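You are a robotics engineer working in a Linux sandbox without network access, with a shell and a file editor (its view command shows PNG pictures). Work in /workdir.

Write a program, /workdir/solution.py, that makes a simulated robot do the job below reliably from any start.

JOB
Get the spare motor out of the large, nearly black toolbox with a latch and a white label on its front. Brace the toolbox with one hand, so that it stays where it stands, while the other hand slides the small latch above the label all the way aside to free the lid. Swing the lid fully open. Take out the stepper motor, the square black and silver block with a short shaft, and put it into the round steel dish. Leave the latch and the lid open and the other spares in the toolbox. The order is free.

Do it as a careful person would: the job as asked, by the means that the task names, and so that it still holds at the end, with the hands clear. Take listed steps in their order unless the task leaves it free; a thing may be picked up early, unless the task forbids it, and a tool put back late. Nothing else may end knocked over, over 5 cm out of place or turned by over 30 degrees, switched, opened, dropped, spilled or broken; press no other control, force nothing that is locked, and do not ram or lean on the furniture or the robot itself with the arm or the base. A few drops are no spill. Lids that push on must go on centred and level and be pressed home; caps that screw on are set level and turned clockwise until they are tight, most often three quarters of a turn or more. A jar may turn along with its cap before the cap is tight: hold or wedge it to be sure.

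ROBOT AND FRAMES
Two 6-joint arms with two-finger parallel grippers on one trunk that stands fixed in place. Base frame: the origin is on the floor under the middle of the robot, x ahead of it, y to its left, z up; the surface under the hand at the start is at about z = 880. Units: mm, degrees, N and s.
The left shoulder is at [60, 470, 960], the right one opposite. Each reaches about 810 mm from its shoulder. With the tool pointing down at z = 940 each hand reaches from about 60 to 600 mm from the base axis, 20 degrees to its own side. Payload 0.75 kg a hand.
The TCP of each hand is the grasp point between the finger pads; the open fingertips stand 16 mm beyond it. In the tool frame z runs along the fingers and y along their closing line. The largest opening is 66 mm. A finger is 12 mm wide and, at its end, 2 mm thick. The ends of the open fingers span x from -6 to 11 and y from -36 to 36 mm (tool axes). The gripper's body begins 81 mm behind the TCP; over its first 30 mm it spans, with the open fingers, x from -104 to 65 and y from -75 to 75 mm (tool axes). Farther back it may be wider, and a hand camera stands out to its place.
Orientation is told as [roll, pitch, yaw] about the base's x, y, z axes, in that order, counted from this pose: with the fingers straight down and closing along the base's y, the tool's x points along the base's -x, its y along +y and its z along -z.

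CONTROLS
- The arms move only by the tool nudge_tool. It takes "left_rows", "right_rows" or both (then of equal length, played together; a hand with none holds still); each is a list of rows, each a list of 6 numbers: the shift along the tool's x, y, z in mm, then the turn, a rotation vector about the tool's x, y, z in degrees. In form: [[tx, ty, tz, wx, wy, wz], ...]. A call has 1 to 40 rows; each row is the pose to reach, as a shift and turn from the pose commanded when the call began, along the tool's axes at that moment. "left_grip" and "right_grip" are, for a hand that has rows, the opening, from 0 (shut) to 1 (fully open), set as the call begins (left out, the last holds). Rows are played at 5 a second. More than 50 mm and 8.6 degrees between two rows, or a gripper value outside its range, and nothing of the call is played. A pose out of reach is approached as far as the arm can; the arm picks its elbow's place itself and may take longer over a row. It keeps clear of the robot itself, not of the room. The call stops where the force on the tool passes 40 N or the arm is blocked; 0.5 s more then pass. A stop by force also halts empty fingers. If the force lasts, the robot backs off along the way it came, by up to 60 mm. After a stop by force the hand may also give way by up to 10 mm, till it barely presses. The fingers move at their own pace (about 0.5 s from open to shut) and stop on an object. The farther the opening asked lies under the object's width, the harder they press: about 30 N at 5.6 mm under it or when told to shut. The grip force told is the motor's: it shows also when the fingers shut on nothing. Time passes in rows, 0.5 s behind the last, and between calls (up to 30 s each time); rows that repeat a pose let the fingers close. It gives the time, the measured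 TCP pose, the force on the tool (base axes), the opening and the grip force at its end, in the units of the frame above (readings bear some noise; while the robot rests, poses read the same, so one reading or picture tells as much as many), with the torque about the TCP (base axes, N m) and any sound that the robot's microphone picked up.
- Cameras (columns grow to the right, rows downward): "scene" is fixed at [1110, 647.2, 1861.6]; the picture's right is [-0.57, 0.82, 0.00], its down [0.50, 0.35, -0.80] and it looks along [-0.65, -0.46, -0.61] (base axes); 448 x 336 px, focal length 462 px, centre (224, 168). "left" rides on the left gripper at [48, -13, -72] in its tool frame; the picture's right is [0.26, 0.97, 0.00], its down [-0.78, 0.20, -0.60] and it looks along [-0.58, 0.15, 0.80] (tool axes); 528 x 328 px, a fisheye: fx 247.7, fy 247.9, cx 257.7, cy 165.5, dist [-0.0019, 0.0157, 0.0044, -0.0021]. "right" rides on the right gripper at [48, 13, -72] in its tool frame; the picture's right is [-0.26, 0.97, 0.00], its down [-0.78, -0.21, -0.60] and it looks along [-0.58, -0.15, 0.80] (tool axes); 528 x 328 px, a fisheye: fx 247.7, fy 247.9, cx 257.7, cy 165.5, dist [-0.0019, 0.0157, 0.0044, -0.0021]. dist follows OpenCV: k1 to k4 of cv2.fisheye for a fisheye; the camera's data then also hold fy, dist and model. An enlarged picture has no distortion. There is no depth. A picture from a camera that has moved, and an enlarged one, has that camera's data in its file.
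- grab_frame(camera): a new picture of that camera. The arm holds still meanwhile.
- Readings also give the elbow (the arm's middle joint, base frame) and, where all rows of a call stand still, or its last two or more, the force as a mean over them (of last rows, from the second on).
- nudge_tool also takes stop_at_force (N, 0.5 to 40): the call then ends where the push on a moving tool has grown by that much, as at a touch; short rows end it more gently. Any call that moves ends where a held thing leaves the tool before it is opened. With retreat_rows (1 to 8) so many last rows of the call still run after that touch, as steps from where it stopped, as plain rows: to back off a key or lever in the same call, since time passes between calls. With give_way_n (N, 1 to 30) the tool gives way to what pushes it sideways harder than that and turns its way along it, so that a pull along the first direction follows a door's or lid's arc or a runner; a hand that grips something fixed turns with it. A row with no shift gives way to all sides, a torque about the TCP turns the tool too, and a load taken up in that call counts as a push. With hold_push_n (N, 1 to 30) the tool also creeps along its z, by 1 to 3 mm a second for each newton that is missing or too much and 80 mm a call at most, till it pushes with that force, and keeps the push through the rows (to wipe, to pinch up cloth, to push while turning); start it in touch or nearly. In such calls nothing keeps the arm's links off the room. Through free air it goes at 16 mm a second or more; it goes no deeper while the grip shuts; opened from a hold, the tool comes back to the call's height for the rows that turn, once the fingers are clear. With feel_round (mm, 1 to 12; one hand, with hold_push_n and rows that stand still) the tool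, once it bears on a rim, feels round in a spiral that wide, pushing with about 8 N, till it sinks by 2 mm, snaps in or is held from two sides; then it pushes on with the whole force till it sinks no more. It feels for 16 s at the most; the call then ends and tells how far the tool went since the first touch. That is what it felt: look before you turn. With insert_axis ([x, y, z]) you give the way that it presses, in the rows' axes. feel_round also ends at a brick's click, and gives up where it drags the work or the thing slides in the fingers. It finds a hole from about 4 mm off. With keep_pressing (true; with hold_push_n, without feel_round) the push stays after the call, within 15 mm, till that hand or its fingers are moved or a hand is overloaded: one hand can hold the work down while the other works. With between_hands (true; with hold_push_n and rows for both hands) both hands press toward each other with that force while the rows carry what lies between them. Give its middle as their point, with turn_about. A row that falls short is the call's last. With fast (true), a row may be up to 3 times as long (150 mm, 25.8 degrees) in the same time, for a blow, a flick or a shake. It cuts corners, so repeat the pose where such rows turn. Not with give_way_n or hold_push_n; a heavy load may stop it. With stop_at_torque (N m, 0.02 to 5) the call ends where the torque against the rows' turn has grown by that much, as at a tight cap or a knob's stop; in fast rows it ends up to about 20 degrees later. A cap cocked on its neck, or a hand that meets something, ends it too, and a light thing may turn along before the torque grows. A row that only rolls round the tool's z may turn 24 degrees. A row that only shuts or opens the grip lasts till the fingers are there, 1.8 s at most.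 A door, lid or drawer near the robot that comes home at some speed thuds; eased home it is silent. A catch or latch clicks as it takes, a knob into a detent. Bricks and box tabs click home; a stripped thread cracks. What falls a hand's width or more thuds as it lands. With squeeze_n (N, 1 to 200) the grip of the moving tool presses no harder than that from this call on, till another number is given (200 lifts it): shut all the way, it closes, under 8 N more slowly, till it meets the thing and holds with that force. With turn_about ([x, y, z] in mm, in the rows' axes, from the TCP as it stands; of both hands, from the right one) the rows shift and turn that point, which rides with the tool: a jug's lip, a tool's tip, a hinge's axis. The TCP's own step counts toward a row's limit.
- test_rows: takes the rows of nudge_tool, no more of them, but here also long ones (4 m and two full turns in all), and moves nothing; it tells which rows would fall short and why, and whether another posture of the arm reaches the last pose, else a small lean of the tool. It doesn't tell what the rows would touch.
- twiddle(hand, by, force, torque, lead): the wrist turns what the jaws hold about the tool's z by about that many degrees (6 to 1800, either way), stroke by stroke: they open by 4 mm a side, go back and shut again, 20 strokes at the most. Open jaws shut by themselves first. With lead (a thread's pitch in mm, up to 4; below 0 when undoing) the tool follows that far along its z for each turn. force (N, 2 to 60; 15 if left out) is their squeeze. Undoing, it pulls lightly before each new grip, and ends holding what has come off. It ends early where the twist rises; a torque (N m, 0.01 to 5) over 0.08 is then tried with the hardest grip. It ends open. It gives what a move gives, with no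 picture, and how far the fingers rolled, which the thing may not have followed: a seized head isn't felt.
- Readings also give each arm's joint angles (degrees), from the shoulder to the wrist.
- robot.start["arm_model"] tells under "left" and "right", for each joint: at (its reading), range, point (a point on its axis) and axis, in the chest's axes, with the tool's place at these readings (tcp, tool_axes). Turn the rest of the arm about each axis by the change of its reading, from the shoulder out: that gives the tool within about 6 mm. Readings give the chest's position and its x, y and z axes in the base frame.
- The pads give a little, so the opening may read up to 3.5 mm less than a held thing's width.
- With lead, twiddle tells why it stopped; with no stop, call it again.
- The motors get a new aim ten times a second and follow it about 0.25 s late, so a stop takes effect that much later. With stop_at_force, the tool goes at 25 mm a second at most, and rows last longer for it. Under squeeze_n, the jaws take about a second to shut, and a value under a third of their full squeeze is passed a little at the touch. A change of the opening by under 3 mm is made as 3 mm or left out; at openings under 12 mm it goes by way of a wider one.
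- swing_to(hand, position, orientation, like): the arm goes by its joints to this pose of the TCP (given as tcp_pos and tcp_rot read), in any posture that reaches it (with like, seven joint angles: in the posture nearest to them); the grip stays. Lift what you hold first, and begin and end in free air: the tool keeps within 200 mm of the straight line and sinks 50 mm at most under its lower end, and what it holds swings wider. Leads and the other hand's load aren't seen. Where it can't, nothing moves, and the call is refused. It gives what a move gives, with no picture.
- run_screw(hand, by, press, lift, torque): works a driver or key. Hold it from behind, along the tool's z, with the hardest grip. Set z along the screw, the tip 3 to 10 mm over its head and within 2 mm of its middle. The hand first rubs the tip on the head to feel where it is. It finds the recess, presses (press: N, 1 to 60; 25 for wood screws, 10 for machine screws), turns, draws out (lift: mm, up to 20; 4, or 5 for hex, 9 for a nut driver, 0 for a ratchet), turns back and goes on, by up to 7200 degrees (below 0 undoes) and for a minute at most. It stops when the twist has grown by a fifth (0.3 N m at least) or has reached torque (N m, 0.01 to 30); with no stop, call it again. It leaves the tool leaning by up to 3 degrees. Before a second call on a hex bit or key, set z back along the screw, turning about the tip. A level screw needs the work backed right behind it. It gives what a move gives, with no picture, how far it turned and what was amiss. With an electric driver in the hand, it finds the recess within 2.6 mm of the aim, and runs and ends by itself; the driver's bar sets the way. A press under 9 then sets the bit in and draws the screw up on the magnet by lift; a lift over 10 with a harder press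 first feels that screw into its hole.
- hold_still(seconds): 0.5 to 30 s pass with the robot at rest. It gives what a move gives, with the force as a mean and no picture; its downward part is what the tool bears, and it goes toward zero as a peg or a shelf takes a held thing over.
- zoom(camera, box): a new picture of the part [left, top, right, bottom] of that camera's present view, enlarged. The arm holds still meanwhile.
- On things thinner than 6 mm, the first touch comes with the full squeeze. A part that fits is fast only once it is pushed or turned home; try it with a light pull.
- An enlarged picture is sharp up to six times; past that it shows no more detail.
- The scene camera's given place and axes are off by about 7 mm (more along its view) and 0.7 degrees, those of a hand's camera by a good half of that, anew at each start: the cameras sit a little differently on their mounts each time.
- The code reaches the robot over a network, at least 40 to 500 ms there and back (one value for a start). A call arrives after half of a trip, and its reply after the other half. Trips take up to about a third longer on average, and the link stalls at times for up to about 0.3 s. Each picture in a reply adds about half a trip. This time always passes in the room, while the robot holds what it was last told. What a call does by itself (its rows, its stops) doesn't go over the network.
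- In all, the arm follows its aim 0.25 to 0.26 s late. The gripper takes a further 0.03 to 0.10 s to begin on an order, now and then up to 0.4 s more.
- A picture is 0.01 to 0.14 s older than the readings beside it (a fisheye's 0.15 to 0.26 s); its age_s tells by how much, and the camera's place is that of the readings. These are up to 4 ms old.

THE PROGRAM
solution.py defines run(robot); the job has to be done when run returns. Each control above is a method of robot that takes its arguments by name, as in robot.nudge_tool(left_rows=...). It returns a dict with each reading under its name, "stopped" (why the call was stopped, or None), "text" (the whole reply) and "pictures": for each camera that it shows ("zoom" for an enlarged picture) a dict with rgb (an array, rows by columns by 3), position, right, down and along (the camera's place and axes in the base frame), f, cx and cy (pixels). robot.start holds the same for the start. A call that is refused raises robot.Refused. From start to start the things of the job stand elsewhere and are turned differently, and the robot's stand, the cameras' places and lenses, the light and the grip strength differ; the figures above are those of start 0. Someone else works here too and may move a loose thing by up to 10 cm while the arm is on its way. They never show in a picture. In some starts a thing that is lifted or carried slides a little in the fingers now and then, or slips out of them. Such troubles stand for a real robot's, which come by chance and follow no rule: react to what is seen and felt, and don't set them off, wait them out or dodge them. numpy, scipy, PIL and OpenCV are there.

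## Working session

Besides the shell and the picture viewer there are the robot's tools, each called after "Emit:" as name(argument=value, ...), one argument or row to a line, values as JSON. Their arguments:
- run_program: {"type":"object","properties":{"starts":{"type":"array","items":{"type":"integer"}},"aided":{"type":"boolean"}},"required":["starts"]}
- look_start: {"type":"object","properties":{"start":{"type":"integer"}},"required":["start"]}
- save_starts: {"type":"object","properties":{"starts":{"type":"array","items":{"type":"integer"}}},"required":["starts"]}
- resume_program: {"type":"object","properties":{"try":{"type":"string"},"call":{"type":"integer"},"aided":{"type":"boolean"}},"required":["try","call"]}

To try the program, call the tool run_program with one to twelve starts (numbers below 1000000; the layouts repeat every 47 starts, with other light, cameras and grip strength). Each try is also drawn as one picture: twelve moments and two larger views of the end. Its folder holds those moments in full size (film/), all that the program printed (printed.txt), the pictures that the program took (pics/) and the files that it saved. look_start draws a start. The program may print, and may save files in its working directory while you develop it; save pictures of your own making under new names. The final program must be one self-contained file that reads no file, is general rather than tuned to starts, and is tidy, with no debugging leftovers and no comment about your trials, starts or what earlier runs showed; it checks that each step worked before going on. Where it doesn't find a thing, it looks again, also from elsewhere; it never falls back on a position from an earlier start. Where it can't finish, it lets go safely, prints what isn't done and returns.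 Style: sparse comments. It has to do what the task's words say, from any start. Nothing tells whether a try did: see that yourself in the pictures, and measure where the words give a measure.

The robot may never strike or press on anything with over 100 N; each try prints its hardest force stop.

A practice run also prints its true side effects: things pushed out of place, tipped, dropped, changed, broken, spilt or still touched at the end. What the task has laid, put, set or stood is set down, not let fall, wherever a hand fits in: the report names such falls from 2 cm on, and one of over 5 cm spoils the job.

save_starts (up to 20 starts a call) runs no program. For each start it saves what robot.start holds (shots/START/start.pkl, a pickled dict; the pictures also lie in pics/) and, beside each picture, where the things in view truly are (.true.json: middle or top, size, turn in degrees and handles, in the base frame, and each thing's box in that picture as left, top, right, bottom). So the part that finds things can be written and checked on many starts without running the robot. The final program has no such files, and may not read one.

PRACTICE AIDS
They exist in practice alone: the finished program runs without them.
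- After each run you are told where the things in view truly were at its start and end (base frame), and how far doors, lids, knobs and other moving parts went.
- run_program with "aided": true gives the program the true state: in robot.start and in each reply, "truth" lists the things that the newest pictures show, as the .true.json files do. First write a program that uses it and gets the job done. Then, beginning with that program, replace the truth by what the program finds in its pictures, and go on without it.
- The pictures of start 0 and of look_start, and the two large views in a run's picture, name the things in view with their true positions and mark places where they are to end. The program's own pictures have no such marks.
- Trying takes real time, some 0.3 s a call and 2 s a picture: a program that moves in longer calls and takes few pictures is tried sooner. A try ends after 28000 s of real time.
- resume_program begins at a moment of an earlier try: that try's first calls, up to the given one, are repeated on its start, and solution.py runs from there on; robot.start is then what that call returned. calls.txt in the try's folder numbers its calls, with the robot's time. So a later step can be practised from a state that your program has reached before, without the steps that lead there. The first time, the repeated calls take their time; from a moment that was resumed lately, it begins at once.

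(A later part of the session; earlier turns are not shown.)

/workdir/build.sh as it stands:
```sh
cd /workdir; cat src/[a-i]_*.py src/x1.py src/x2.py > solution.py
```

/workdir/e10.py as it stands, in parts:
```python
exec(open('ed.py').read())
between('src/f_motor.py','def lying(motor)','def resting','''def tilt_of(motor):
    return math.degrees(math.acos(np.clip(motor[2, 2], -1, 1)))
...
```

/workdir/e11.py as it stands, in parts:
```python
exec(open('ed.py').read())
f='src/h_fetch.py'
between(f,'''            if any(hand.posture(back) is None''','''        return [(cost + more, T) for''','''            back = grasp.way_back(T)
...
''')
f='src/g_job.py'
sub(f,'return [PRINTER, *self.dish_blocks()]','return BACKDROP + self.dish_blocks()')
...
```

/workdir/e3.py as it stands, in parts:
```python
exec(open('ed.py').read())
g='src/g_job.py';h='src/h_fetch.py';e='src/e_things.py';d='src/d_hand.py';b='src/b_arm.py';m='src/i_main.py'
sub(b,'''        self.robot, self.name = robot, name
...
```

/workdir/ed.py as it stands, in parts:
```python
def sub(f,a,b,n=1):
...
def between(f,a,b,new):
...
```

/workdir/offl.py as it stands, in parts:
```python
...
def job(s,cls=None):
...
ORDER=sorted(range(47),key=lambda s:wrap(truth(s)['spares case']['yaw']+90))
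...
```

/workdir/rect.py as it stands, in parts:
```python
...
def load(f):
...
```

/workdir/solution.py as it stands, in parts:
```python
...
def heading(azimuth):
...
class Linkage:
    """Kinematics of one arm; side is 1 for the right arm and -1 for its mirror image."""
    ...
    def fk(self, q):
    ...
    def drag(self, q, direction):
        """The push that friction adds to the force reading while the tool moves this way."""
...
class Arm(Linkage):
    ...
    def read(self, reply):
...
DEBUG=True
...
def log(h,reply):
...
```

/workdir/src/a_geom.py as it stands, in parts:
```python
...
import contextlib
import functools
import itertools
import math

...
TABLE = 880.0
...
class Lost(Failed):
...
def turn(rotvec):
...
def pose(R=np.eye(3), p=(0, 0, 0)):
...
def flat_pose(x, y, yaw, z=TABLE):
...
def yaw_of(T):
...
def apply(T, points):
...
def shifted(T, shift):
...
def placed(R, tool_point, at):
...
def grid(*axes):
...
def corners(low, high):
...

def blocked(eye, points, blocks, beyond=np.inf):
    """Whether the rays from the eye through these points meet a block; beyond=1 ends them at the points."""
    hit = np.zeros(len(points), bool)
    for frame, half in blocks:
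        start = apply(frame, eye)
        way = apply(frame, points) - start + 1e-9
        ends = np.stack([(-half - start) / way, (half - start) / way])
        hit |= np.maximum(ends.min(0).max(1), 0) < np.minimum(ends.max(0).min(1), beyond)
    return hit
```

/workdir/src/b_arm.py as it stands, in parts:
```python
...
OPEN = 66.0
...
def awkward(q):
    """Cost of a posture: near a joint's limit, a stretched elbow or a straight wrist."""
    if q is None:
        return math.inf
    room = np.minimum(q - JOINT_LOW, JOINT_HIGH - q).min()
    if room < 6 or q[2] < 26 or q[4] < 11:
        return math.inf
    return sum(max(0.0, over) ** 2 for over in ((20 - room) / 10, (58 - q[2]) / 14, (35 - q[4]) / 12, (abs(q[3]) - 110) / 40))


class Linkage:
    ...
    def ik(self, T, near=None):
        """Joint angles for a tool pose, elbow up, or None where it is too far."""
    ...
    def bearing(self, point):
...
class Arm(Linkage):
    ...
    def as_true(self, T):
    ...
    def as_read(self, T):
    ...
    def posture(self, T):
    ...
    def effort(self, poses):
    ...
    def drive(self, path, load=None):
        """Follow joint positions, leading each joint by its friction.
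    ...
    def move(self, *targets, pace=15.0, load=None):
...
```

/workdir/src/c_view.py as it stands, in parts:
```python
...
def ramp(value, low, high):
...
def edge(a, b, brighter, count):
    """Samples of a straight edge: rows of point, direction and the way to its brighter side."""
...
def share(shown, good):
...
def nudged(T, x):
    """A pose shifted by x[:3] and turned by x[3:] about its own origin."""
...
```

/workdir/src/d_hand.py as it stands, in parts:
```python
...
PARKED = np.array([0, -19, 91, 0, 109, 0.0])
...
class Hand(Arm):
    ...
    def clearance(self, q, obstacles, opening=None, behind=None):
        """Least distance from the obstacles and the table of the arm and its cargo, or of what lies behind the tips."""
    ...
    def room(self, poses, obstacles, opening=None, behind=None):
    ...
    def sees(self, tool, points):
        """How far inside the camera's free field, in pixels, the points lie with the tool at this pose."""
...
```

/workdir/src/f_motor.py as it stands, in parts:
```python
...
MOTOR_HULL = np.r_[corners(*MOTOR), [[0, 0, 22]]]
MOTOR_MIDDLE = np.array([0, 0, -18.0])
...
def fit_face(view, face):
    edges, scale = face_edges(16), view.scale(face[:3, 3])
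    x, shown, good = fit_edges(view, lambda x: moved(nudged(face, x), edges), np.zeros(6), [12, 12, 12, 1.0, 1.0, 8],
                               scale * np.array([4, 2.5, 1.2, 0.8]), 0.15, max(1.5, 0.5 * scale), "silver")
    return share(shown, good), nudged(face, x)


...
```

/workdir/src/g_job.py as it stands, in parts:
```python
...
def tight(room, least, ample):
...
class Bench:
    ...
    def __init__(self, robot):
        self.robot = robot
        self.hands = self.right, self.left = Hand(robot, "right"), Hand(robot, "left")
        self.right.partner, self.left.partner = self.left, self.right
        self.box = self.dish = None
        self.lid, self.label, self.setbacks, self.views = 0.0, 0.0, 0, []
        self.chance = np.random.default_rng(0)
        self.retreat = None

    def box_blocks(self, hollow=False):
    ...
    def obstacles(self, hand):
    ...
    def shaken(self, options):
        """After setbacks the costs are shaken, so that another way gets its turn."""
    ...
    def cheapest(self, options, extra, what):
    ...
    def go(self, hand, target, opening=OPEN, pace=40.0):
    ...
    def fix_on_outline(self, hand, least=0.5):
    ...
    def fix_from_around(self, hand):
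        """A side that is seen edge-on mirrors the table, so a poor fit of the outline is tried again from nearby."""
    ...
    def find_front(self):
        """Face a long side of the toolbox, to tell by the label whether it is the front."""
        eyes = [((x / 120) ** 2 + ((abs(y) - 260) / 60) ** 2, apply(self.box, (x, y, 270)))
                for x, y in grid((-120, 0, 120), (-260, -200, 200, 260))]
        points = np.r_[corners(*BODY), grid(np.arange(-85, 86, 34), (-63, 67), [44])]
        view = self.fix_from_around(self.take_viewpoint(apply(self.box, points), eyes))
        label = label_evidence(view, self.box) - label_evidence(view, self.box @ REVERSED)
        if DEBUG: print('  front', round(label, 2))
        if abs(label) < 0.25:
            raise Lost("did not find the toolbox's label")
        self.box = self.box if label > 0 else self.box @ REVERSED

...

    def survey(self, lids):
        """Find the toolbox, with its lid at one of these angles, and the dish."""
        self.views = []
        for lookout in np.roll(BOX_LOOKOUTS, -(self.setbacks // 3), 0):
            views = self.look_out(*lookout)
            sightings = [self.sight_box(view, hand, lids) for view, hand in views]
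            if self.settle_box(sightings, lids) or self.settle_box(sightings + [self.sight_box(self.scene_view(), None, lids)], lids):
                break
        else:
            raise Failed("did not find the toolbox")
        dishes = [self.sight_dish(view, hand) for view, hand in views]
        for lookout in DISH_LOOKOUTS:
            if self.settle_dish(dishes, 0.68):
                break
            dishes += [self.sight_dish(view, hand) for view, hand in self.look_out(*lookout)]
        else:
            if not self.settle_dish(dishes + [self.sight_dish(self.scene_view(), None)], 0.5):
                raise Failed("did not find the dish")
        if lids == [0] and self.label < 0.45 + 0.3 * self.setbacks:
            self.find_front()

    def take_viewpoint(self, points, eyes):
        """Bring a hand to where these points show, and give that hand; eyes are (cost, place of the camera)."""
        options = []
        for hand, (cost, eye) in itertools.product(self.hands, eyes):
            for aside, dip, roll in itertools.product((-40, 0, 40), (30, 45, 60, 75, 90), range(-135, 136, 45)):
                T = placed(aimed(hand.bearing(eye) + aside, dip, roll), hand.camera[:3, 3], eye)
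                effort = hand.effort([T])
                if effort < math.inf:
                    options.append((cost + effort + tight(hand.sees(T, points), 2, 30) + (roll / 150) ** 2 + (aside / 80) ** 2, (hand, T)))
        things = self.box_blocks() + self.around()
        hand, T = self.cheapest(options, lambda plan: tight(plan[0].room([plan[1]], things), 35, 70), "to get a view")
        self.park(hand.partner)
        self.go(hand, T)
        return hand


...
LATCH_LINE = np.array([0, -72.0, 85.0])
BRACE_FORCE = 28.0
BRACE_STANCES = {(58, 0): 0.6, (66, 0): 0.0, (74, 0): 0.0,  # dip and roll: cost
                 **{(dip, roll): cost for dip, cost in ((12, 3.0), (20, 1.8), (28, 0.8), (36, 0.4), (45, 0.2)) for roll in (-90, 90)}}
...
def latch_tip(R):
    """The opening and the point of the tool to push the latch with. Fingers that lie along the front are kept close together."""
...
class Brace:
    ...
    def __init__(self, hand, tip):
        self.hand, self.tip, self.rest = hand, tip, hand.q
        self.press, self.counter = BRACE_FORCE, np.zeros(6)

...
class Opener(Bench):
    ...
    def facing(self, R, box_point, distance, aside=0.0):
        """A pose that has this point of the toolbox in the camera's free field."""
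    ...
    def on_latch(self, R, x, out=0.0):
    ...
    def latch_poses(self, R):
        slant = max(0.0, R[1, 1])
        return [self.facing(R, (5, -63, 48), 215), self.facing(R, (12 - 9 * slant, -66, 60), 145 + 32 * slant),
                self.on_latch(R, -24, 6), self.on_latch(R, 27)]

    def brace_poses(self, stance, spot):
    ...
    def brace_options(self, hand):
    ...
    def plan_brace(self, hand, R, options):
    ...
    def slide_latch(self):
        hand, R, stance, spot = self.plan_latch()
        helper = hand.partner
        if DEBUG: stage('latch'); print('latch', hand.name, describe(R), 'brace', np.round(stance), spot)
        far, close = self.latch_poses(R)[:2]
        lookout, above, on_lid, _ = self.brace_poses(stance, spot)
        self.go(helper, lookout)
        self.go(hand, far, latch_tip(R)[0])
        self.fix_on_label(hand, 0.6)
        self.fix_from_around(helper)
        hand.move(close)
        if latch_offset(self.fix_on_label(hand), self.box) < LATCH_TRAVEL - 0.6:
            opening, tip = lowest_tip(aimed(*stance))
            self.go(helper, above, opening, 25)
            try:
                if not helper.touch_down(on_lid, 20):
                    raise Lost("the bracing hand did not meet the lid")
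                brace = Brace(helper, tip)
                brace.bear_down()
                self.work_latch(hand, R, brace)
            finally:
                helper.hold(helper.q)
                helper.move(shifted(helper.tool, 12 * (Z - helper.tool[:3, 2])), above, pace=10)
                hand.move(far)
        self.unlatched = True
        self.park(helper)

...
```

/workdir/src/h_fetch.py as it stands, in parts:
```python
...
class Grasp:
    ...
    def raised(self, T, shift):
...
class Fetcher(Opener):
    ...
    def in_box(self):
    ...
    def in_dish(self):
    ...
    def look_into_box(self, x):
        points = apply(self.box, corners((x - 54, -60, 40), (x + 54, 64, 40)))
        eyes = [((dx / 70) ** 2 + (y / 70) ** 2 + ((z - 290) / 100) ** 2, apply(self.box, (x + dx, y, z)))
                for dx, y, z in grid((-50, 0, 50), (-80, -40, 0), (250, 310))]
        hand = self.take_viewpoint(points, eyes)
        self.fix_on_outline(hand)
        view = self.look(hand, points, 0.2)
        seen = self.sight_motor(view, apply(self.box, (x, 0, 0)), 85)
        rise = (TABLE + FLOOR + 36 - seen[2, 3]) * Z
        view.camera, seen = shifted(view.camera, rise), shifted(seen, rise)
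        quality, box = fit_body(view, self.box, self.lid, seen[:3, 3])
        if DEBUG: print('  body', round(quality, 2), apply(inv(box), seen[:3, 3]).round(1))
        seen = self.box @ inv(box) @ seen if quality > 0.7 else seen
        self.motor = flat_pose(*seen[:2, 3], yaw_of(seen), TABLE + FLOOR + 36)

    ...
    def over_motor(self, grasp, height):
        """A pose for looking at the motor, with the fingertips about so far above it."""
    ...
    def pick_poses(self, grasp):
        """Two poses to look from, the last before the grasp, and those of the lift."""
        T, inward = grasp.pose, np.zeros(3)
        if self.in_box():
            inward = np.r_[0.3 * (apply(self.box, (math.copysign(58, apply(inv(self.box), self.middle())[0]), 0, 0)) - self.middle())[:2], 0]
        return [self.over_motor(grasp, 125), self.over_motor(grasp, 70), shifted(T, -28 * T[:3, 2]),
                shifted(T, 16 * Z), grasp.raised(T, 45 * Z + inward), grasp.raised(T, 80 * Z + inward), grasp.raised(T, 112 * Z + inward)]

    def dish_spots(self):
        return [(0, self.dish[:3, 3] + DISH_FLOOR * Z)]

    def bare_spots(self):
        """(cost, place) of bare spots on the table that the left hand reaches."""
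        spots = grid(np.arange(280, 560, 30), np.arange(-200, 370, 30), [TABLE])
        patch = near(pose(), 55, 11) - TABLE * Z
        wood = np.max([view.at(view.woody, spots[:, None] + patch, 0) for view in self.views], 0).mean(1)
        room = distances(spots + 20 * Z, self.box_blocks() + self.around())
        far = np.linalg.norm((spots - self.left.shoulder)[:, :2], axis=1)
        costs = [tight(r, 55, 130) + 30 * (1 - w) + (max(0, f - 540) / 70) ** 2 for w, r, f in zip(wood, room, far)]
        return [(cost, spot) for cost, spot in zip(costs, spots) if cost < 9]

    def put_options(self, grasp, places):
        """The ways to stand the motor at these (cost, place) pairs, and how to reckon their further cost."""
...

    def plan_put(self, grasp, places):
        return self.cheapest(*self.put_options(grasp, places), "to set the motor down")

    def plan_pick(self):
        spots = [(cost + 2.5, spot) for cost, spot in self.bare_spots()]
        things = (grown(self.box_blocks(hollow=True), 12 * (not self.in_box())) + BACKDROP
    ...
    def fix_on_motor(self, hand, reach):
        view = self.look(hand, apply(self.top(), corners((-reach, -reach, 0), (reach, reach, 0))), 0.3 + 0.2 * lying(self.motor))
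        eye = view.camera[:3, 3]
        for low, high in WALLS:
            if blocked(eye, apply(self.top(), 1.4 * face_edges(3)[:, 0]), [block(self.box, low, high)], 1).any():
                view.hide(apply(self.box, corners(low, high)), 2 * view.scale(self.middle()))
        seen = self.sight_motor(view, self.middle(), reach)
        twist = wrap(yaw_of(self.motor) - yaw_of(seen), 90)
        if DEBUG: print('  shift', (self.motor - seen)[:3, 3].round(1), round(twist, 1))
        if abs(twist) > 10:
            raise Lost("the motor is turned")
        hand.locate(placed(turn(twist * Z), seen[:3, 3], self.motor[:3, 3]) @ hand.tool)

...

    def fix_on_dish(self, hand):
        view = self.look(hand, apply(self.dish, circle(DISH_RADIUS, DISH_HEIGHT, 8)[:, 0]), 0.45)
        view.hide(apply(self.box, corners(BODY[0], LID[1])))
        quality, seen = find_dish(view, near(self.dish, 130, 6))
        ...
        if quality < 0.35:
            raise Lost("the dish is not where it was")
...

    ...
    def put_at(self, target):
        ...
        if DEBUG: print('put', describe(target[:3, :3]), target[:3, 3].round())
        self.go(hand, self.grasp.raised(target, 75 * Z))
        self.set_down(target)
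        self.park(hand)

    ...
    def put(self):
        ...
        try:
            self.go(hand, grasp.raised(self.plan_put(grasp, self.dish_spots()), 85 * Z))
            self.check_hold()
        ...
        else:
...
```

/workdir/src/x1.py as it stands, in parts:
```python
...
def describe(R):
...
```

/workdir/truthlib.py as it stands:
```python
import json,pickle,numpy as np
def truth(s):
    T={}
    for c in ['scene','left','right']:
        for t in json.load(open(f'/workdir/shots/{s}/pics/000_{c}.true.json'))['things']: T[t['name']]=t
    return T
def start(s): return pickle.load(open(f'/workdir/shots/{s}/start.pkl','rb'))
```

```bash
cd /workdir; cat > t45.py <<'E'
import pickle,sys,glob,numpy as np
exec(open('solution.py').read().split('DEBUG=True')[0]);DEBUG=0
np.set_printoptions(suppress=True,precision=1,linewidth=170)
rows=[]
for f in sorted(glob.glob('runs/03[3-9]_*/log.pkl')+glob.glob('runs/04*_*/log.pkl')):
    L=pickle.load(open(f,'rb'))
    for name in('left','right'):
        a=Linkage(1 if name=='right' else -1)
        B=[l for l in L if l[0]==name and l[2] is not None and l[4][2]>15 and 985<a.fk(l[1])[2,3]<1045 and (l[2]-l[1])[1]>1.5 and (l[2]-l[1])[2]>.3]
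        if len(B)<3: continue
        q=np.median([b[1] for b in B],0);F=np.array([b[4] for b in B]);out=heading(a.side*q[0])
        st=sum(1 for l in L if l[0]==name and l[6] and 'force' in l[6])
        rows.append((q[2],f.split('/')[1],name,len(B),'drag',a.drag(q,out).round(),'rad',(F@out).min().round(),(F@out).max().round(),'z',F[:,2].max().round(),'norm',np.linalg.norm(F,axis=1).max().round(),'stops',st))
for r in sorted(rows,key=lambda r:r[0]): print('%.0f'%r[0],*r[1:])
E
python3 t45.py
```

```text
35 040_start142 left 7 drag [ 17. -29.   2.] rad -9.0 32.0 z 32.0 norm 39.0 stops 4
45 038_start132 left 9 drag [ 22. -17.   1.] rad -5.0 26.0 z 26.0 norm 37.0 stops 2
45 040_start146 left 14 drag [ 21. -22.   2.] rad -24.0 26.0 z 27.0 norm 38.0 stops 2
46 040_start144 left 4 drag [ 19. -24.   2.] rad -18.0 8.0 z 27.0 norm 27.0 stops 0
48 040_start179 left 77 drag [ 21. -16.   1.] rad -29.0 26.0 z 32.0 norm 37.0 stops 10
49 037_start126 left 9 drag [ 13. -25.   2.] rad -9.0 16.0 z 30.0 norm 34.0 stops 0
53 037_start132 left 15 drag [ 18. -17.   1.] rad -17.0 31.0 z 31.0 norm 40.0 stops 2
54 037_start127 left 4 drag [ 15. -22.   1.] rad -7.0 22.0 z 29.0 norm 37.0 stops 0
55 037_start125 left 8 drag [ 13. -23.   1.] rad -10.0 18.0 z 29.0 norm 33.0 stops 0
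57 037_start119 left 10 drag [ 12. -20.   1.] rad -20.0 27.0 z 33.0 norm 38.0 stops 1
57 038_start119 left 9 drag [ 11. -21.   1.] rad -7.0 14.0 z 31.0 norm 34.0 stops 0
58 040_start140 left 5 drag [ 16. -19.   1.] rad -8.0 3.0 z 25.0 norm 25.0 stops 0
58 040_start143 left 9 drag [ 14. -18.   1.] rad -0.0 17.0 z 30.0 norm 33.0 stops 0
61 038_start135 right 10 drag [ 9. 19.  1.] rad -9.0 12.0 z 29.0 norm 32.0 stops 0
65 040_start138 left 4 drag [ 14. -17.   1.] rad 2.0 15.0 z 26.0 norm 28.0 stops 0
66 040_start139 left 15 drag [ 10. -17.   0.] rad -8.0 18.0 z 32.0 norm 36.0 stops 0
74 037_start133 right 10 drag [10. 17.  1.] rad -1.0 13.0 z 32.0 norm 34.0 stops 0
76 037_start130 left 5 drag [  8. -18.   0.] rad -3.0 13.0 z 31.0 norm 34.0 stops 0
77 038_start136 right 10 drag [ 9. 15.  0.] rad -14.0 15.0 z 35.0 norm 38.0 stops 0
79 037_start129 left 5 drag [  9. -14.  -0.] rad -2.0 8.0 z 25.0 norm 25.0 stops 0
79 037_start128 right 6 drag [12. 14.  1.] rad -12.0 4.0 z 33.0 norm 34.0 stops 0
80 040_start141 left 5 drag [ 11. -15.   1.] rad -4.0 18.0 z 32.0 norm 36.0 stops 0
81 037_start124 left 5 drag [  9. -16.   1.] rad 7.0 14.0 z 28.0 norm 32.0 stops 0
84 040_start145 left 3 drag [  8. -15.   1.] rad 1.0 6.0 z 26.0 norm 27.0 stops 0
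84 038_start134 right 5 drag [ 9. 14.  0.] rad 1.0 8.0 z 32.0 norm 33.0 stops 0
```

```bash
cd /workdir; cp -r src src_bak6; cat offm.py; cat ed.py; cat src/y5.py
```

```text
exec(open('offl.py').read().split("if __name__")[0])
class V:
    woody=None
    def at(s,w,p,u): return np.ones(p.shape[:-1])
for s in map(int,sys.argv[1:]) if sys.argv[1:] else ORDER:
    j=job(s,Fetcher);j.lid=96;j.motor=j.box@flat_pose(-84,-21,6,39);t=time.time();j.views=[V()]
    try:
        g=j.plan_pick();h=g.hand;P=j.pick_poses(g);t=time.time()-t
        hid=blocked((P[1]@h.camera)[:3,3],apply(j.motor,face_edges(5)[:,0]),j.box_blocks(True),1).mean()
        try: T=j.plan_put(g,j.dish_spots());o='D'
        except Failed: T=j.plan_put(g,j.bare_spots());o='T%d,%d'%tuple(T[:2,3])
        print(s,h.name[0],int(g.opening),g.dip,g.roll,'c%d'%round(math.degrees(math.asin(g.pose[2,1]))),'e%.1f r%.0f h%.1f'%(h.effort(P+[g.pose]),h.room([g.pose],j.box_blocks(True),g.opening),hid),o,describe(T[:3,:3])[1]-g.dip,'%.0fs'%t,end=' | ',flush=True)
    except Failed as e: print(s,e,end=' | ')
def sub(f,a,b,n=1):
    s=open(f).read();assert a in s,(f,a);open(f,'w').write(s.replace(a,b) if n==0 else s.replace(a,b,n))
def between(f,a,b,new):
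    s=open(f).read();i=s.index(a);k=s.index(b,i) if b else len(s);open(f,'w').write(s[:i]+new+s[k:])

def run(robot):
    global JOB
    prime(robot);j=JOB=Job(robot);j.box=flat_pose(560,25,30);j.dish=flat_pose(320,125,0);h=j.right
    h.camera=nudged(h.camera,np.array([-.3,4,5.2,0,0,0]));n=[0]
    mv=h.move
    def shot(tag):
        v=h.look(apply(h.tool,corners((-25,5,0),(35,60,50))),0.1,hide=False);im=((v.rgb/255)**.6*255).astype(np.uint8).copy()
        for p in np.r_[cuboid_edges((-90,-74,92),(-35,-63,96),4)[:,0]]:
            cv2.circle(im,tuple(int(a) for a in v.project(apply(j.box,p))),1,(255,0,0),-1)
        cv2.imwrite('lip%d.png'%n[0],im[...,::-1]);n[0]+=1
        print(tag,[apply(inv(j.box)@h.tool,(x,s*33,16)).round(1) for s in (1,-1) for x in (-1.3,8.8)])
    def move(*T,**kw):
        if len(T)>8 and kw.get('load')==0:
            shot('under')
            for a in (2,4,6): mv(*T[a-2:a],**kw);shot(a)
            raise Failed('x')
        mv(*T,**kw)
    h.move=move
    try: j.open_lid()
    except Failed as e: print(e)
```

```bash
cd /workdir; cat offl.py; cat > p1.py <<'E'
exec(open('ed.py').read())
sub('src/a_geom.py','import functools\n','import functools\nimport heapq\n')
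sub('src/a_geom.py','''def blocked(eye''','''def cheapest_way(start, end, toll, cell=30.0):
    """Points from start to end, found on a grid; toll(point) is the cost of a millimetre there, 1 or more."""
    toll_at = functools.lru_cache(None)(lambda node: toll(start + cell * np.array(node)))
    steps = [step for step in itertools.product((-1, 0, 1), repeat=3) if any(step)]
    queue, reached = [(0.0, 0.0, ((0, 0, 0),))], set()
    while queue and len(reached) < 900:
        _, spent, way = heapq.heappop(queue)
        if way[-1] in reached:
            continue
        reached.add(way[-1])
        if np.linalg.norm(start + cell * np.array(way[-1]) - end) < cell:
            return np.r_[start + cell * np.array(way[:-1]), [end]]
        for step in steps:
            node = tuple(a + b for a, b in zip(way[-1], step))
            cost = math.inf if node in reached else spent + cell * math.hypot(*step) * toll_at(node)
            if cost < math.inf:
                heapq.heappush(queue, (cost + 2 * math.dist(start + cell * np.array(node), end), cost, (*way, node)))
    return None


def along_way(points, count):
    """So many points along a line, closer together at its ends."""
    covered = np.r_[0, np.cumsum(np.linalg.norm(np.diff(points, axis=0), axis=1))]
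    t = np.arange(1, count + 1) / count
    return np.column_stack([np.interp(covered[-1] * t * t * (3 - 2 * t), covered, axis) for axis in points.T])


def blocked(eye''')
sub('src/b_arm.py','''((20 - room) / 10, (58 - q[2]) / 14, (35 - q[4]) / 12, (abs(q[3]) - 110) / 40))''','''((20 - room) / 10, (58 - q[2]) / 14, (44 - q[2]) / 5, (35 - q[4]) / 12, (abs(q[3]) - 110) / 40))''')
sub('src/b_arm.py','''    return sum(max(0.0, over) ** 2 for over in ((20 - room) / 10, (58 - q[2]) / 14, (44 - q[2]) / 5, (35 - q[4]) / 12, (abs(q[3]) - 110) / 40))''',
'''    overs = (20 - room) / 10, (58 - q[2]) / 14, (44 - q[2]) / 5, (35 - q[4]) / 12, (abs(q[3]) - 110) / 40
    return sum(max(0.0, over) ** 2 for over in overs)''')
g='src/g_job.py'
sub(g,'''        self.box = self.dish = None
''','''        self.box = self.dish = self.table_edge = None
''')
sub(g,'''    def survey(self, lids):
''','''    def settle_edge(self):
        """Where the table begins in front of the robot."""
        xs, ys = np.arange(150, 330, 5), np.arange(-300, 400, 10)
        shares = [view.at(view.woody, grid(xs, ys, [TABLE]), 0).reshape(len(xs), -1).mean(1) for view in self.views]
        self.table_edge = np.median([xs[np.argmax(share >= 0.5 * share.max())] for share in shares])

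    def survey(self, lids):
''')
sub(g,'''        if lids == [0] and self.label <''','''        self.settle_edge()
        if lids == [0] and self.label <''')
sub(g,'''        self.press, self.counter = BRACE_FORCE, np.zeros(6)''','''        self.press, self.counter = np.interp(hand.q[2], *BRACE_FORCES), np.zeros(6)''')
sub(g,'''BRACE_FORCE = 28.0
''','''BRACE_FORCES = (35, 50, 66), (19, 24, 28)  # by elbow angle: a stretched arm reads more of its own friction as force
''')
sub(g,'''        slant = max(0.0, R[1, 1])
        return [self.facing(R, (5, -63, 48), 215), self.facing(R, (12 - 9 * slant, -66, 60), 145 + 32 * slant),
                self.on_latch(R, -24, 6), self.on_latch(R, 27)]''','''        slant = max(0.0, R[1, 1])
        close = (150, 45) if latch_tip(R)[0] < OPEN else (145 + 32 * slant, 0)
        return [self.facing(R, (5, -63, 48), 215), self.facing(R, (12 - 9 * slant, -66, 60), *close),
                self.on_latch(R, -24, 6), self.on_latch(R, 27)]''')
sub(g,'''        lookout, above, on_lid, _ = self.brace_poses(stance, spot)
        self.go(helper, lookout)
''','''        self.go(helper, self.brace_poses(stance, spot)[0])
''')
sub(g,'''        self.fix_from_around(helper)
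        hand.move(close)
''','''        self.fix_from_around(helper)
        alike = [(cost, plan) for cost, plan in self.shaken(self.brace_options(helper)) if plan[0][2] == stance[2]]
        stance, spot = self.plan_brace(hand, R, alike)[1] or (stance, spot)
        if DEBUG: print('  brace', np.round(stance), spot)
        _, above, on_lid, _ = self.brace_poses(stance, spot)
        hand.move(close)
''')
sub(g,'''        self.go(hand, T)
        return hand
''','''        self.go(hand, T)
        return hand, T
''')
sub(g,"self.take_viewpoint(apply(self.box, points), eyes))","self.take_viewpoint(apply(self.box, points), eyes)[0])")
sub(g,'''"""Bring a hand to where these points show, and give that hand; eyes are (cost, place of the camera)."""''','''"""Bring a hand to where these points show, and give it and its pose; eyes are (cost, place of the camera)."""''')
h='src/h_fetch.py'
sub(h,'''        points = apply(self.box, corners((x - 54, -60, 40), (x + 54, 64, 40)))
''','''        points = apply(self.box, grid(x + np.linspace(-54, 54, 5), np.linspace(-60, 64, 5), [40]))
''')
sub(h,'''        hand = self.take_viewpoint(points, eyes)
        self.fix_on_outline(hand)
''','''        hand, viewpoint = self.take_viewpoint(points, eyes)
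        self.fix_on_outline(hand)
        if hand.sees(hand.tool, points) < 5:
            self.go(hand, viewpoint)
''')
sub(h,'''        hand = self.take_viewpoint(points, eyes)
        if np''','''        hand, _ = self.take_viewpoint(points, eyes)
        if np''')
sub('src/f_motor.py','''    return share(shown, good), nudged(face, x)
''','''    face = nudged(face, x)
    shine = np.percentile(view.at(view.light, apply(face, np.r_[0.55 * edges[:, 0], 0.8 * edges[:, 0]]), 0), 80)
    return share(shown, good) * ramp(shine, 25, 55), face
''')
sub(h,'''        if abs(twist) > 10:
            raise Lost("the motor is turned")
''','''        if abs(twist) > 10 or abs(seen[2, 3] - self.motor[2, 3]) > 0.45 * reach:
            raise Lost("the motor does not stand as it did")
''')
sub(h,'''        costs = [tight(r, 55, 130) + 30 * (1 - w) + (max(0, f - 540) / 70) ** 2 for w, r, f in zip(wood, room, far)]
        return [(cost, spot) for cost, spot in zip(costs, spots) if cost < 9]''','''        costs = [tight(r, 55, 130) + 30 * (1 - w) + (max(0, f - 540) / 70) ** 2 + self.brink(p) for p, w, r, f in zip(spots, wood, room, far)]
        return [(cost, spot) for cost, spot in zip(costs, spots) if cost < 11]''')
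sub(h,'''    def dish_spots(self):''','''    def brink(self, point):
        """Cost of having the motor near the table's edge."""
        return (max(0.0, self.table_edge + 85 - point[0]) / 22) ** 2

    def dish_spots(self):''')
between(h,"        return [self.over_motor(grasp, 125)","    def brink",'''        heights = (45, 80, 112) if self.in_box() else (45, 75) if self.in_dish() else (50,)
        return [self.over_motor(grasp, 125), self.over_motor(grasp, 70), shifted(T, -28 * T[:3, 2]), shifted(T, 16 * Z),
                *(grasp.raised(T, height * Z + inward) for height in heights)]

''')
sub(h,'''    def fix_on_dish(self, hand):''','''    def carry(self, goal):
        """Take the motor to a pose by the way on which a slip does least harm: low, and well in from the table's edge."""
        hand, middle = self.grasp.hand, apply(self.grasp.held, MOTOR_MIDDLE)
        things, first, last = self.obstacles(hand), hand.q, hand.posture(goal)
        start, end = apply(hand.tool, middle), apply(goal, middle)
        if last is None or math.dist(start, end) < 70:
            return self.go(hand, goal)
        least = min(14, hand.clearance(first, things), hand.clearance(last, things))

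        def posture_at(point):
            done, left = math.dist(start, point), math.dist(point, end)
            q = first + (last - first) * done / (done + left)
            T = hand.as_true(hand.fk(q))
            R = turn((hand.bearing(point) - hand.bearing(apply(T, middle))) * Z) @ T[:3, :3]
            return hand.ik(hand.as_read(placed(R, middle, point)), q)

        def toll(point):
            q = posture_at(point)
            cost = 1 + awkward(q) / 2 + self.brink(point) + ((point[2] - 18 - TABLE) / 70) ** 2
            return cost if cost == math.inf else cost + 4 * tight(hand.clearance(q, things), least, 48)

        way = cheapest_way(start, end, toll)
        count = 0 if way is None else int(max(1.5 * len(way), np.abs(last - first).max() / 4)) + 2
        path = [posture_at(point) for point in along_way(way, count)] if count else [None]
        if DEBUG: print('  carry', count, way is not None and way.round().astype(int).tolist())
        if any(q is None or hand.clearance(q, things) < 0.6 * least for q in path) or np.abs(np.diff(path, axis=0)).max() > 25:
            return self.go(hand, goal)
        hand.drive(path)

    def fix_on_dish(self, hand):''')
sub(h,"        self.go(hand, self.grasp.raised(target, 75 * Z))\n","        self.carry(self.grasp.raised(target, 75 * Z))\n")
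sub(h,"self.go(hand, grasp.raised(self.plan_put(grasp, self.dish_spots()), 85 * Z))","self.carry(grasp.raised(self.plan_put(grasp, self.dish_spots()), 85 * Z))")
E
python3 p1.py; sh build.sh
cat > offc.py <<'E'
exec(open('offl.py').read().split("if __name__")[0])
class V:
    woody=None
    def at(s,w,p,u): return np.ones(p.shape[:-1])
for s in map(int,sys.argv[1:]) if sys.argv[1:] else ORDER:
    j=job(s,Fetcher);j.lid=96;j.motor=j.box@flat_pose(-84,-21,6,39);j.views=[V()]
    jar=truth(s).get('glass wash jar');j.table_edge=jar['centre'][0]-330 if jar else 210
    print(s,end=' ')
    try:
      for leg in range(2):
        g=j.plan_pick();h=g.hand;P=j.pick_poses(g)
        for k in j.hands: k.q=PARKED.copy();k.reading=k.fk(k.q);k.opening=OPEN;k.cargo=k.cargo[:0]
        h.q=h.posture(P[-1]);h.reading=h.fk(h.q);h.opening=0.;h.cargo=apply(g.held,MOTOR_HULL);j.grasp=g
        try: T=j.plan_put(g,j.dish_spots());o='D';goal=g.raised(T,85*Z)
        except Failed: T=j.plan_put(g,j.bare_spots());o='T%d,%d'%tuple(T[:2,3]);goal=g.raised(T,75*Z)
        out=[];h.drive=lambda path,load=None:out.extend(path);go=j.go;fb=[]
        j.go=lambda *a,**k:(fb.append(1),go(*a,**k))
        t=time.time();j.carry(goal);t=time.time()-t;j.go=go
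        M=np.array([apply(h.fk(q)@g.held,MOTOR_MIDDLE) for q in out]);r=[h.clearance(q,j.obstacles(h)) for q in out]
        print(h.name[0],int(g.opening),g.dip,o,'GO' if fb else '','n%d z%d e%d r%d %.0fs'%(len(out),M[:,2].max()-898,M[:,0].min()-j.table_edge,min(r[3:]),t),end='; ',flush=True)
        if o=='D': break
        m=T@g.held;j.motor=flat_pose(*m[:2,3],yaw_of(m),916);j.grasp=None;h.cargo=h.cargo[:0]
    except Failed as e: print(e,end='')
    print()
E
(python3 offc.py $(seq 0 23) > o1.txt 2>&1 &  python3 offc.py $(seq 24 46) > o2.txt 2>&1; wait); cat o1.txt o2.txt
```

```text
import sys,time
exec(open('/workdir/solution.py').read())
from truthlib import *
class R: pass
DEBUG=False
def job(s,cls=None):
    r=R();r.start=start(s);j=(cls or Opener)(r);T=truth(s);c=T['spares case']
    j.box=flat_pose(*c['centre'][:2],c['yaw']);j.dish=flat_pose(*T['steel parts dish']['centre'][:2],0);return j
ORDER=sorted(range(47),key=lambda s:wrap(truth(s)['spares case']['yaw']+90))
if __name__=='__main__':
  for s in map(int,sys.argv[1:]) if sys.argv[1:] else ORDER:
    j=job(s);t=time.time();o='%2d '%s
    try:
        h,Rl,Rb,sp=j.plan_latch();b=h.partner;o+='%s%s e%.0f|%s%s e%.0f %.0fs'%(h.name[0],describe(Rl)[:2],h.effort(j.latch_poses(Rl)),tuple(int(round(v)) for v in Rb),sp[:2].astype(int),b.effort(j.brace_poses(Rb,sp)),time.time()-t)
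    except Failed as e: o+=str(e)
    print(o.replace(', ',' '),end=' ;; ',flush=True)
0 r 22 60 D  n20 z144 e109 r37 0s; 
1 r 22 90 T278,-21  n12 z145 e70 r41 0s; l 58 90 D  n29 z109 e69 r37 0s; 
2 r 22 90 T282,-168  n11 z144 e70 r48 0s; l 22 50 D  n69 z110 e9 r20 1s; 
3 r 16 75 T365,7  n77 z145 e110 r24 0s; l 58 80 D  n14 z95 e109 r37 0s; 
4 l 22 90 D  n14 z145 e119 r40 0s; 
5 r 16 45 D  n15 z145 e156 r45 1s; 
6 r 16 60 D  n27 z143 e88 r34 0s; 
7 l 16 75 D  n77 z145 e103 r25 1s; 
8 l 16 75 D  n69 z145 e238 r24 1s; 
9 r 22 55 T337,98  n29 z144 e80 r32 0s; l 58 90 D  n24 z96 e80 r38 1s; 
10 r 22 60 T338,67  n15 z145 e79 r41 0s; l 58 90 D  n20 z96 e82 r37 1s; 
11 r 22 75 T337,65  n21 z145 e80 r38 0s; l 58 90 D  n17 z96 e80 r37 0s; 
12 l 22 90 D  n17 z145 e72 r40 0s; 
13 r 22 75 D  n21 z144 e125 r35 1s; 
14 r 22 55 T307,97  n32 z145 e99 r31 0s; l 58 90 D  n22 z96 e100 r38 1s; 
15 l 16 75 D  n72 z145 e163 r25 0s; 
16 r 22 80 T280,40  n18 z145 e69 r40 0s; l 58 90 D  n34 z95 e70 r38 0s; 
17 r 16 50 D  n14 z144 e178 r37 0s; 
18 r 16 70 T309,9  n12 z145 e100 r45 0s; l 58 85 D  n15 z95 e102 r34 1s; 
19 r 22 70 D  n12 z145 e171 r39 0s; 
20 l 22 75 D  n13 z145 e117 r44 0s; 
21 l 16 50 D  n31 z145 e93 r36 1s; 
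22 l 16 75 D  n73 z145 e118 r23 0s; 
23 r 22 70 T279,69  n24 z144 e69 r35 0s; l 58 90 D  n22 z96 e70 r34 0s; 
24 r 22 75 T335,66  n12 z145 e80 r42 0s; l 58 90 D  n25 z96 e78 r36 1s; 
25 r 22 90 T282,-198  n12 z144 e68 r43 0s; l 22 45 D  n60 z170 e39 r26 1s; 
26 r 16 75 T310,10  n11 z145 e100 r40 0s; l 58 85 D  n15 z95 e100 r37 1s; 
27 l 16 75 D  n15 z145 e160 r37 0s; 
28 r 16 70 T309,69  n19 z144 e100 r39 0s; l 58 90 D  n15 z96 e95 r36 0s; 
29 r 22 70 T279,69  n31 z145 e70 r31 0s; l 58 90 D  n22 z96 e70 r38 0s; 
30 r 16 50 D  n25 z144 e100 r28 0s; 
31 r 22 85 T337,-21  n15 z145 e80 r46 0s; l 58 80 D  n11 z95 e79 r37 0s; 
32 r 22 90 T307,-21  n13 z145 e99 r48 0s; l 58 80 D  n12 z96 e99 r34 0s; 
33 r 22 55 D  n27 z142 e94 r36 1s; 
34 r 16 50 T338,126  n12 z145 e129 r36 0s; l 58 90 D  n15 z96 e129 r38 1s; 
35 l 22 90 D  n12 z145 e130 r42 0s; 
36 r 22 80 T280,40  n15 z145 e69 r40 0s; l 58 90 D  n34 z96 e69 r38 0s; 
37 l 22 85 D  n20 z143 e117 r38 1s; 
38 r 15 75 D  n17 z145 e88 r38 1s; 
39 l 22 65 D  n19 z145 e122 r41 1s; 
40 l 16 75 D  n14 z145 e112 r40 0s; 
41 l 22 70 D  n19 z144 e96 r38 1s; 
42 r 16 55 T277,127  n12 z145 e69 r44 0s; l 58 85 D  n15 z95 e73 r37 1s; 
43 r 22 90 D  n27 z145 e85 r42 1s; 
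44 r 16 75 T340,40  n11 z145 e80 r37 0s; l 58 90 D  n31 z96 e80 r38 0s; 
45 r 22 90 T281,-198  n14 z145 e69 r39 0s; r 58 45 T274,128 GO n67 z294 e29 r28 4s; 
46 r 16 70 D  n11 z145 e143 r51 0s; 
```

```bash
cd /workdir; cat > t46.py <<'E'
exec(open('offl.py').read().split("if __name__")[0])
class V:
    woody=None
    def at(s,w,p,u): return np.ones(p.shape[:-1])
for s in map(int,sys.argv[1:]):
    j=job(s,Fetcher);j.lid=96;j.motor=j.box@flat_pose(-84,-21,6,39);j.views=[V()];j.table_edge=210
    hs=j.hands
    for h in hs:
        j.hands=[h];DEBUG=1
        try:
            g=j.plan_pick();P=j.pick_poses(g)
            print(s,h.name,g.opening,describe(g.pose[:3,:3]),'room %.1f'%h.room([g.pose],j.box_blocks(True),g.opening),'eff %.1f'%h.effort(P))
        except Failed as e: print(s,h.name,e)
    print(sorted([(round(c,1),tuple(p[:2].astype(int).tolist())) for c,p in j.bare_spots() if p[1]<0])[:12])
E
python3 t46.py 2 25 45
```

```text
plan to take the motor 10.9
2 right 22.0 (20, 90, 0) room 7.0 eff 0.0
plan to take the motor inf
2 left found no way to take the motor
[(np.float64(6.1), (280, -140)), (np.float64(6.7), (280, -170)), (np.float64(7.5), (280, -200)), (np.float64(9.6), (310, -200))]
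plan to take the motor 13.3
25 right 22.0 (9, 90, 0) room 6.7 eff 0.0
plan to take the motor inf
25 left found no way to take the motor
[(np.float64(7.9), (280, -170)), (np.float64(8.8), (280, -200))]
plan to take the motor 11.1
45 right 22.0 (7, 90, 0) room 6.8 eff 0.1
plan to take the motor inf
45 left found no way to take the motor
[(np.float64(6.8), (280, -200)), (np.float64(7.0), (280, -170)), (np.float64(7.0), (310, -200)), (np.float64(7.2), (310, -170)), (np.float64(7.7), (340, -200)), (np.float64(7.7), (340, -170)), (np.float64(8.3), (370, -170)), (np.float64(8.6), (370, -200)), (np.float64(9.1), (400, -170)), (np.float64(9.6), (400, -200)), (np.float64(10.1), (430, -170)), (np.float64(10.8), (430, -200))]
```

```bash
cd /workdir; cat > p2.py <<'E'
exec(open('ed.py').read())
h='src/h_fetch.py'
sub(h,'''        far = np.linalg.norm((spots - self.left.shoulder)[:, :2], axis=1)
        costs = [tight(r, 55, 130) + 30 * (1 - w) + (max(0, f - 540) / 70) ** 2 + self.brink(p) for p, w, r, f in zip(spots, wood, room, far)]
''','''        far = np.linalg.norm((spots - self.left.shoulder)[:, :2], axis=1)
        stretch = np.maximum(0, (far - 540) / 70) ** 2 + np.maximum(0, (far - 672) / 15) ** 2
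        costs = [tight(r, 55, 130) + 30 * (1 - w) + s + self.brink(p) for p, w, r, s in zip(spots, wood, room, stretch)]
''')
sub(h,'''    def plan_put(self, grasp, places):
        return self.cheapest(*self.put_options(grasp, places), "to set the motor down")
''','''    def plan_put(self, grasp, places):
        hand, (options, further) = grasp.hand, self.put_options(grasp, places)
        options = [(cost + (np.abs(hand.posture(T) - hand.q).max() / 170) ** 2, T) for cost, T in options if cost < math.inf]
        return self.cheapest(options, further, "to set the motor down")
''')
sub(h,"cost + 4 * tight(hand.clearance(q, things), least, 48)","cost + 3 * tight(hand.clearance(q, things), least, 45)")
E
python3 p2.py; sh build.sh; (python3 offc.py 2 25 45 3 7 > o1.txt 2>&1 &  python3 offc.py 8 15 22 1 43 > o2.txt 2>&1; wait); cat o1.txt o2.txt; (python3 offl.py $(seq 0 23) > o1.txt 2>&1 &  python3 offl.py $(seq 24 46) > o2.txt 2>&1; wait); cat o1.txt o2.txt
```

```text
2 r 22 90 T282,-168  n11 z142 e70 r30 0s; l 22 50 D  n21 z96 e39 r20 1s; 
25 r 22 90 T273,-173  n12 z142 e69 r23 0s; l 22 50 D  n17 z96 e37 r27 0s; 
45 r 22 90 T281,-167  n14 z145 e69 r38 0s; l 22 45 D  n27 z95 e11 r21 1s; 
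3 r 16 75 T369,5  n11 z145 e110 r38 0s; l 58 85 D  n14 z95 e110 r37 0s; 
7 l 16 75 D  n17 z145 e108 r34 0s; 
8 l 16 75 D  n15 z145 e238 r42 0s; 
15 l 16 75 D  n14 z145 e162 r37 0s; 
22 l 16 75 D  n14 z145 e119 r35 0s; 
1 r 22 90 T278,-21  n12 z145 e70 r41 0s; l 58 90 D  n22 z96 e69 r37 0s; 
43 r 22 90 D  n23 z145 e115 r36 1s; 
 0 r(78 37) e0|(2 36 -90)[-72 -42] e0 4s ;;  1 r(71 31) e0|(-58 36 -90)[-72 -22] e2 4s ;;  2 r(71 37) e0|(-70 36 90)[ 50 -22] e0 7s ;;  3 r(85 44) e1|(5 28 -90)[-72 -42] e1 1s ;;  4 r(78 37) e0|(-7 45 -90)[-72 -42] e0 4s ;;  5 r(85 37) e0|(21 28 -90)[-72 -42] e0 2s ;;  6 r(85 44) e2|(1 28 90)[-72 -42] e0 2s ;;  7 l(85 25) e0|(204 66 0)[-50 -42] e0 9s ;;  8 r(78 37) e0|(10 36 -90)[-72 -42] e0 5s ;;  9 r(85 31) e0|(24 36 -90)[-72 -42] e0 3s ;; 10 r(85 37) e0|(20 28 -90)[-72 -42] e0 3s ;; 11 r(71 37) e0|(1 36 -90)[-72 -42] e1 2s ;; 12 r(85 31) e0|(11 66 0)[-72 -42] e0 7s ;; 13 r(71 37) e0|(-12 36 -90)[-72 -42] e1 2s ;; 14 r(78 37) e0|(-3 36 -90)[-72 -42] e0 2s ;; 15 l(78 31) e0|(184 45 90)[-50 -22] e0 11s ;; 16 r(78 37) e0|(-13 36 -90)[-72 -42] e0 2s ;; 17 l(64 31) e0|(196 66 0)[ 50 -22] e0 8s ;; 18 r(64 37) e0|(-9 28 -90)[-72 -42] e0 1s ;; 19 l(85 37) e1|(203 45 90)[-50 -22] e0 8s ;; 20 l(78 37) e0|(235 45 90)[-72 -42] e0 9s ;; 21 l(78 37) e0|(-123 45 90)[-72 -42] e0 10s ;; 22 l(71 31) e0|(167 45 90)[ 50 -22] e0 10s ;; 23 r(85 37) e0|(20 36 -90)[-72 -42] e0 3s ;; 24 l(85 44) e0|(214 36 90)[-25 -22] e0 11s ;; 25 r(78 37) e0|(-54 36 -90)[-50 -22] e0 4s ;; 26 r(85 44) e1|(5 28 90)[-72 -42] e0 1s ;; 27 l(71 37) e0|(210 45 90)[-25 -22] e0 8s ;; 28 r(78 37) e0|(-8 36 -90)[-72 -42] e0 2s ;; 29 r(71 37) e0|(-19 36 -90)[-72 -42] e0 3s ;; 30 r(85 37) e0|(16 36 -90)[-72 -42] e0 3s ;; 31 r(85 44) e0|(-9 28 90)[-72 -42] e0 1s ;; 32 r(85 37) e0|(-17 28 -90)[-72 -42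] e0 1s ;; 33 r(57 31) e0|(-21 28 -90)[-72 -42] e0 1s ;; 34 l(78 44) e0|(196 36 90)[ 50 -22] e0 8s ;; 35 r(78 37) e0|(-3 45 -90)[-72 -42] e0 6s ;; 36 r(78 37) e0|(1 36 -90)[-72 -42] e0 2s ;; 37 r(71 37) e0|(-5 45 -90)[-72 -42] e0 4s ;; 38 r(36 25) e0|(-69 36 -90)[ 50 -22] e2 3s ;; 39 l(78 37) e0|(-142 36 90)[-25 -22] e0 8s ;; 40 l(57 31) e0|(192 66 0)[ 72 -42] e0 10s ;; 41 l(78 37) e0|(232 45 -90)[  0 -22] e0 9s ;; 42 l(71 31) e0|(209 66 0)[ 50 -22] e0 9s ;; 43 found no way to the latch with the toolbox braced ;; 44 r(64 37) e0|(-6 28 -90)[-72 -42] e1 2s ;; 45 r(78 37) e0|(-68 58 0)[-72 -42] e0 9s ;; 46 r(71 37) e0|(-1 28 -90)[-72 -42] e0 1s ;; 
```

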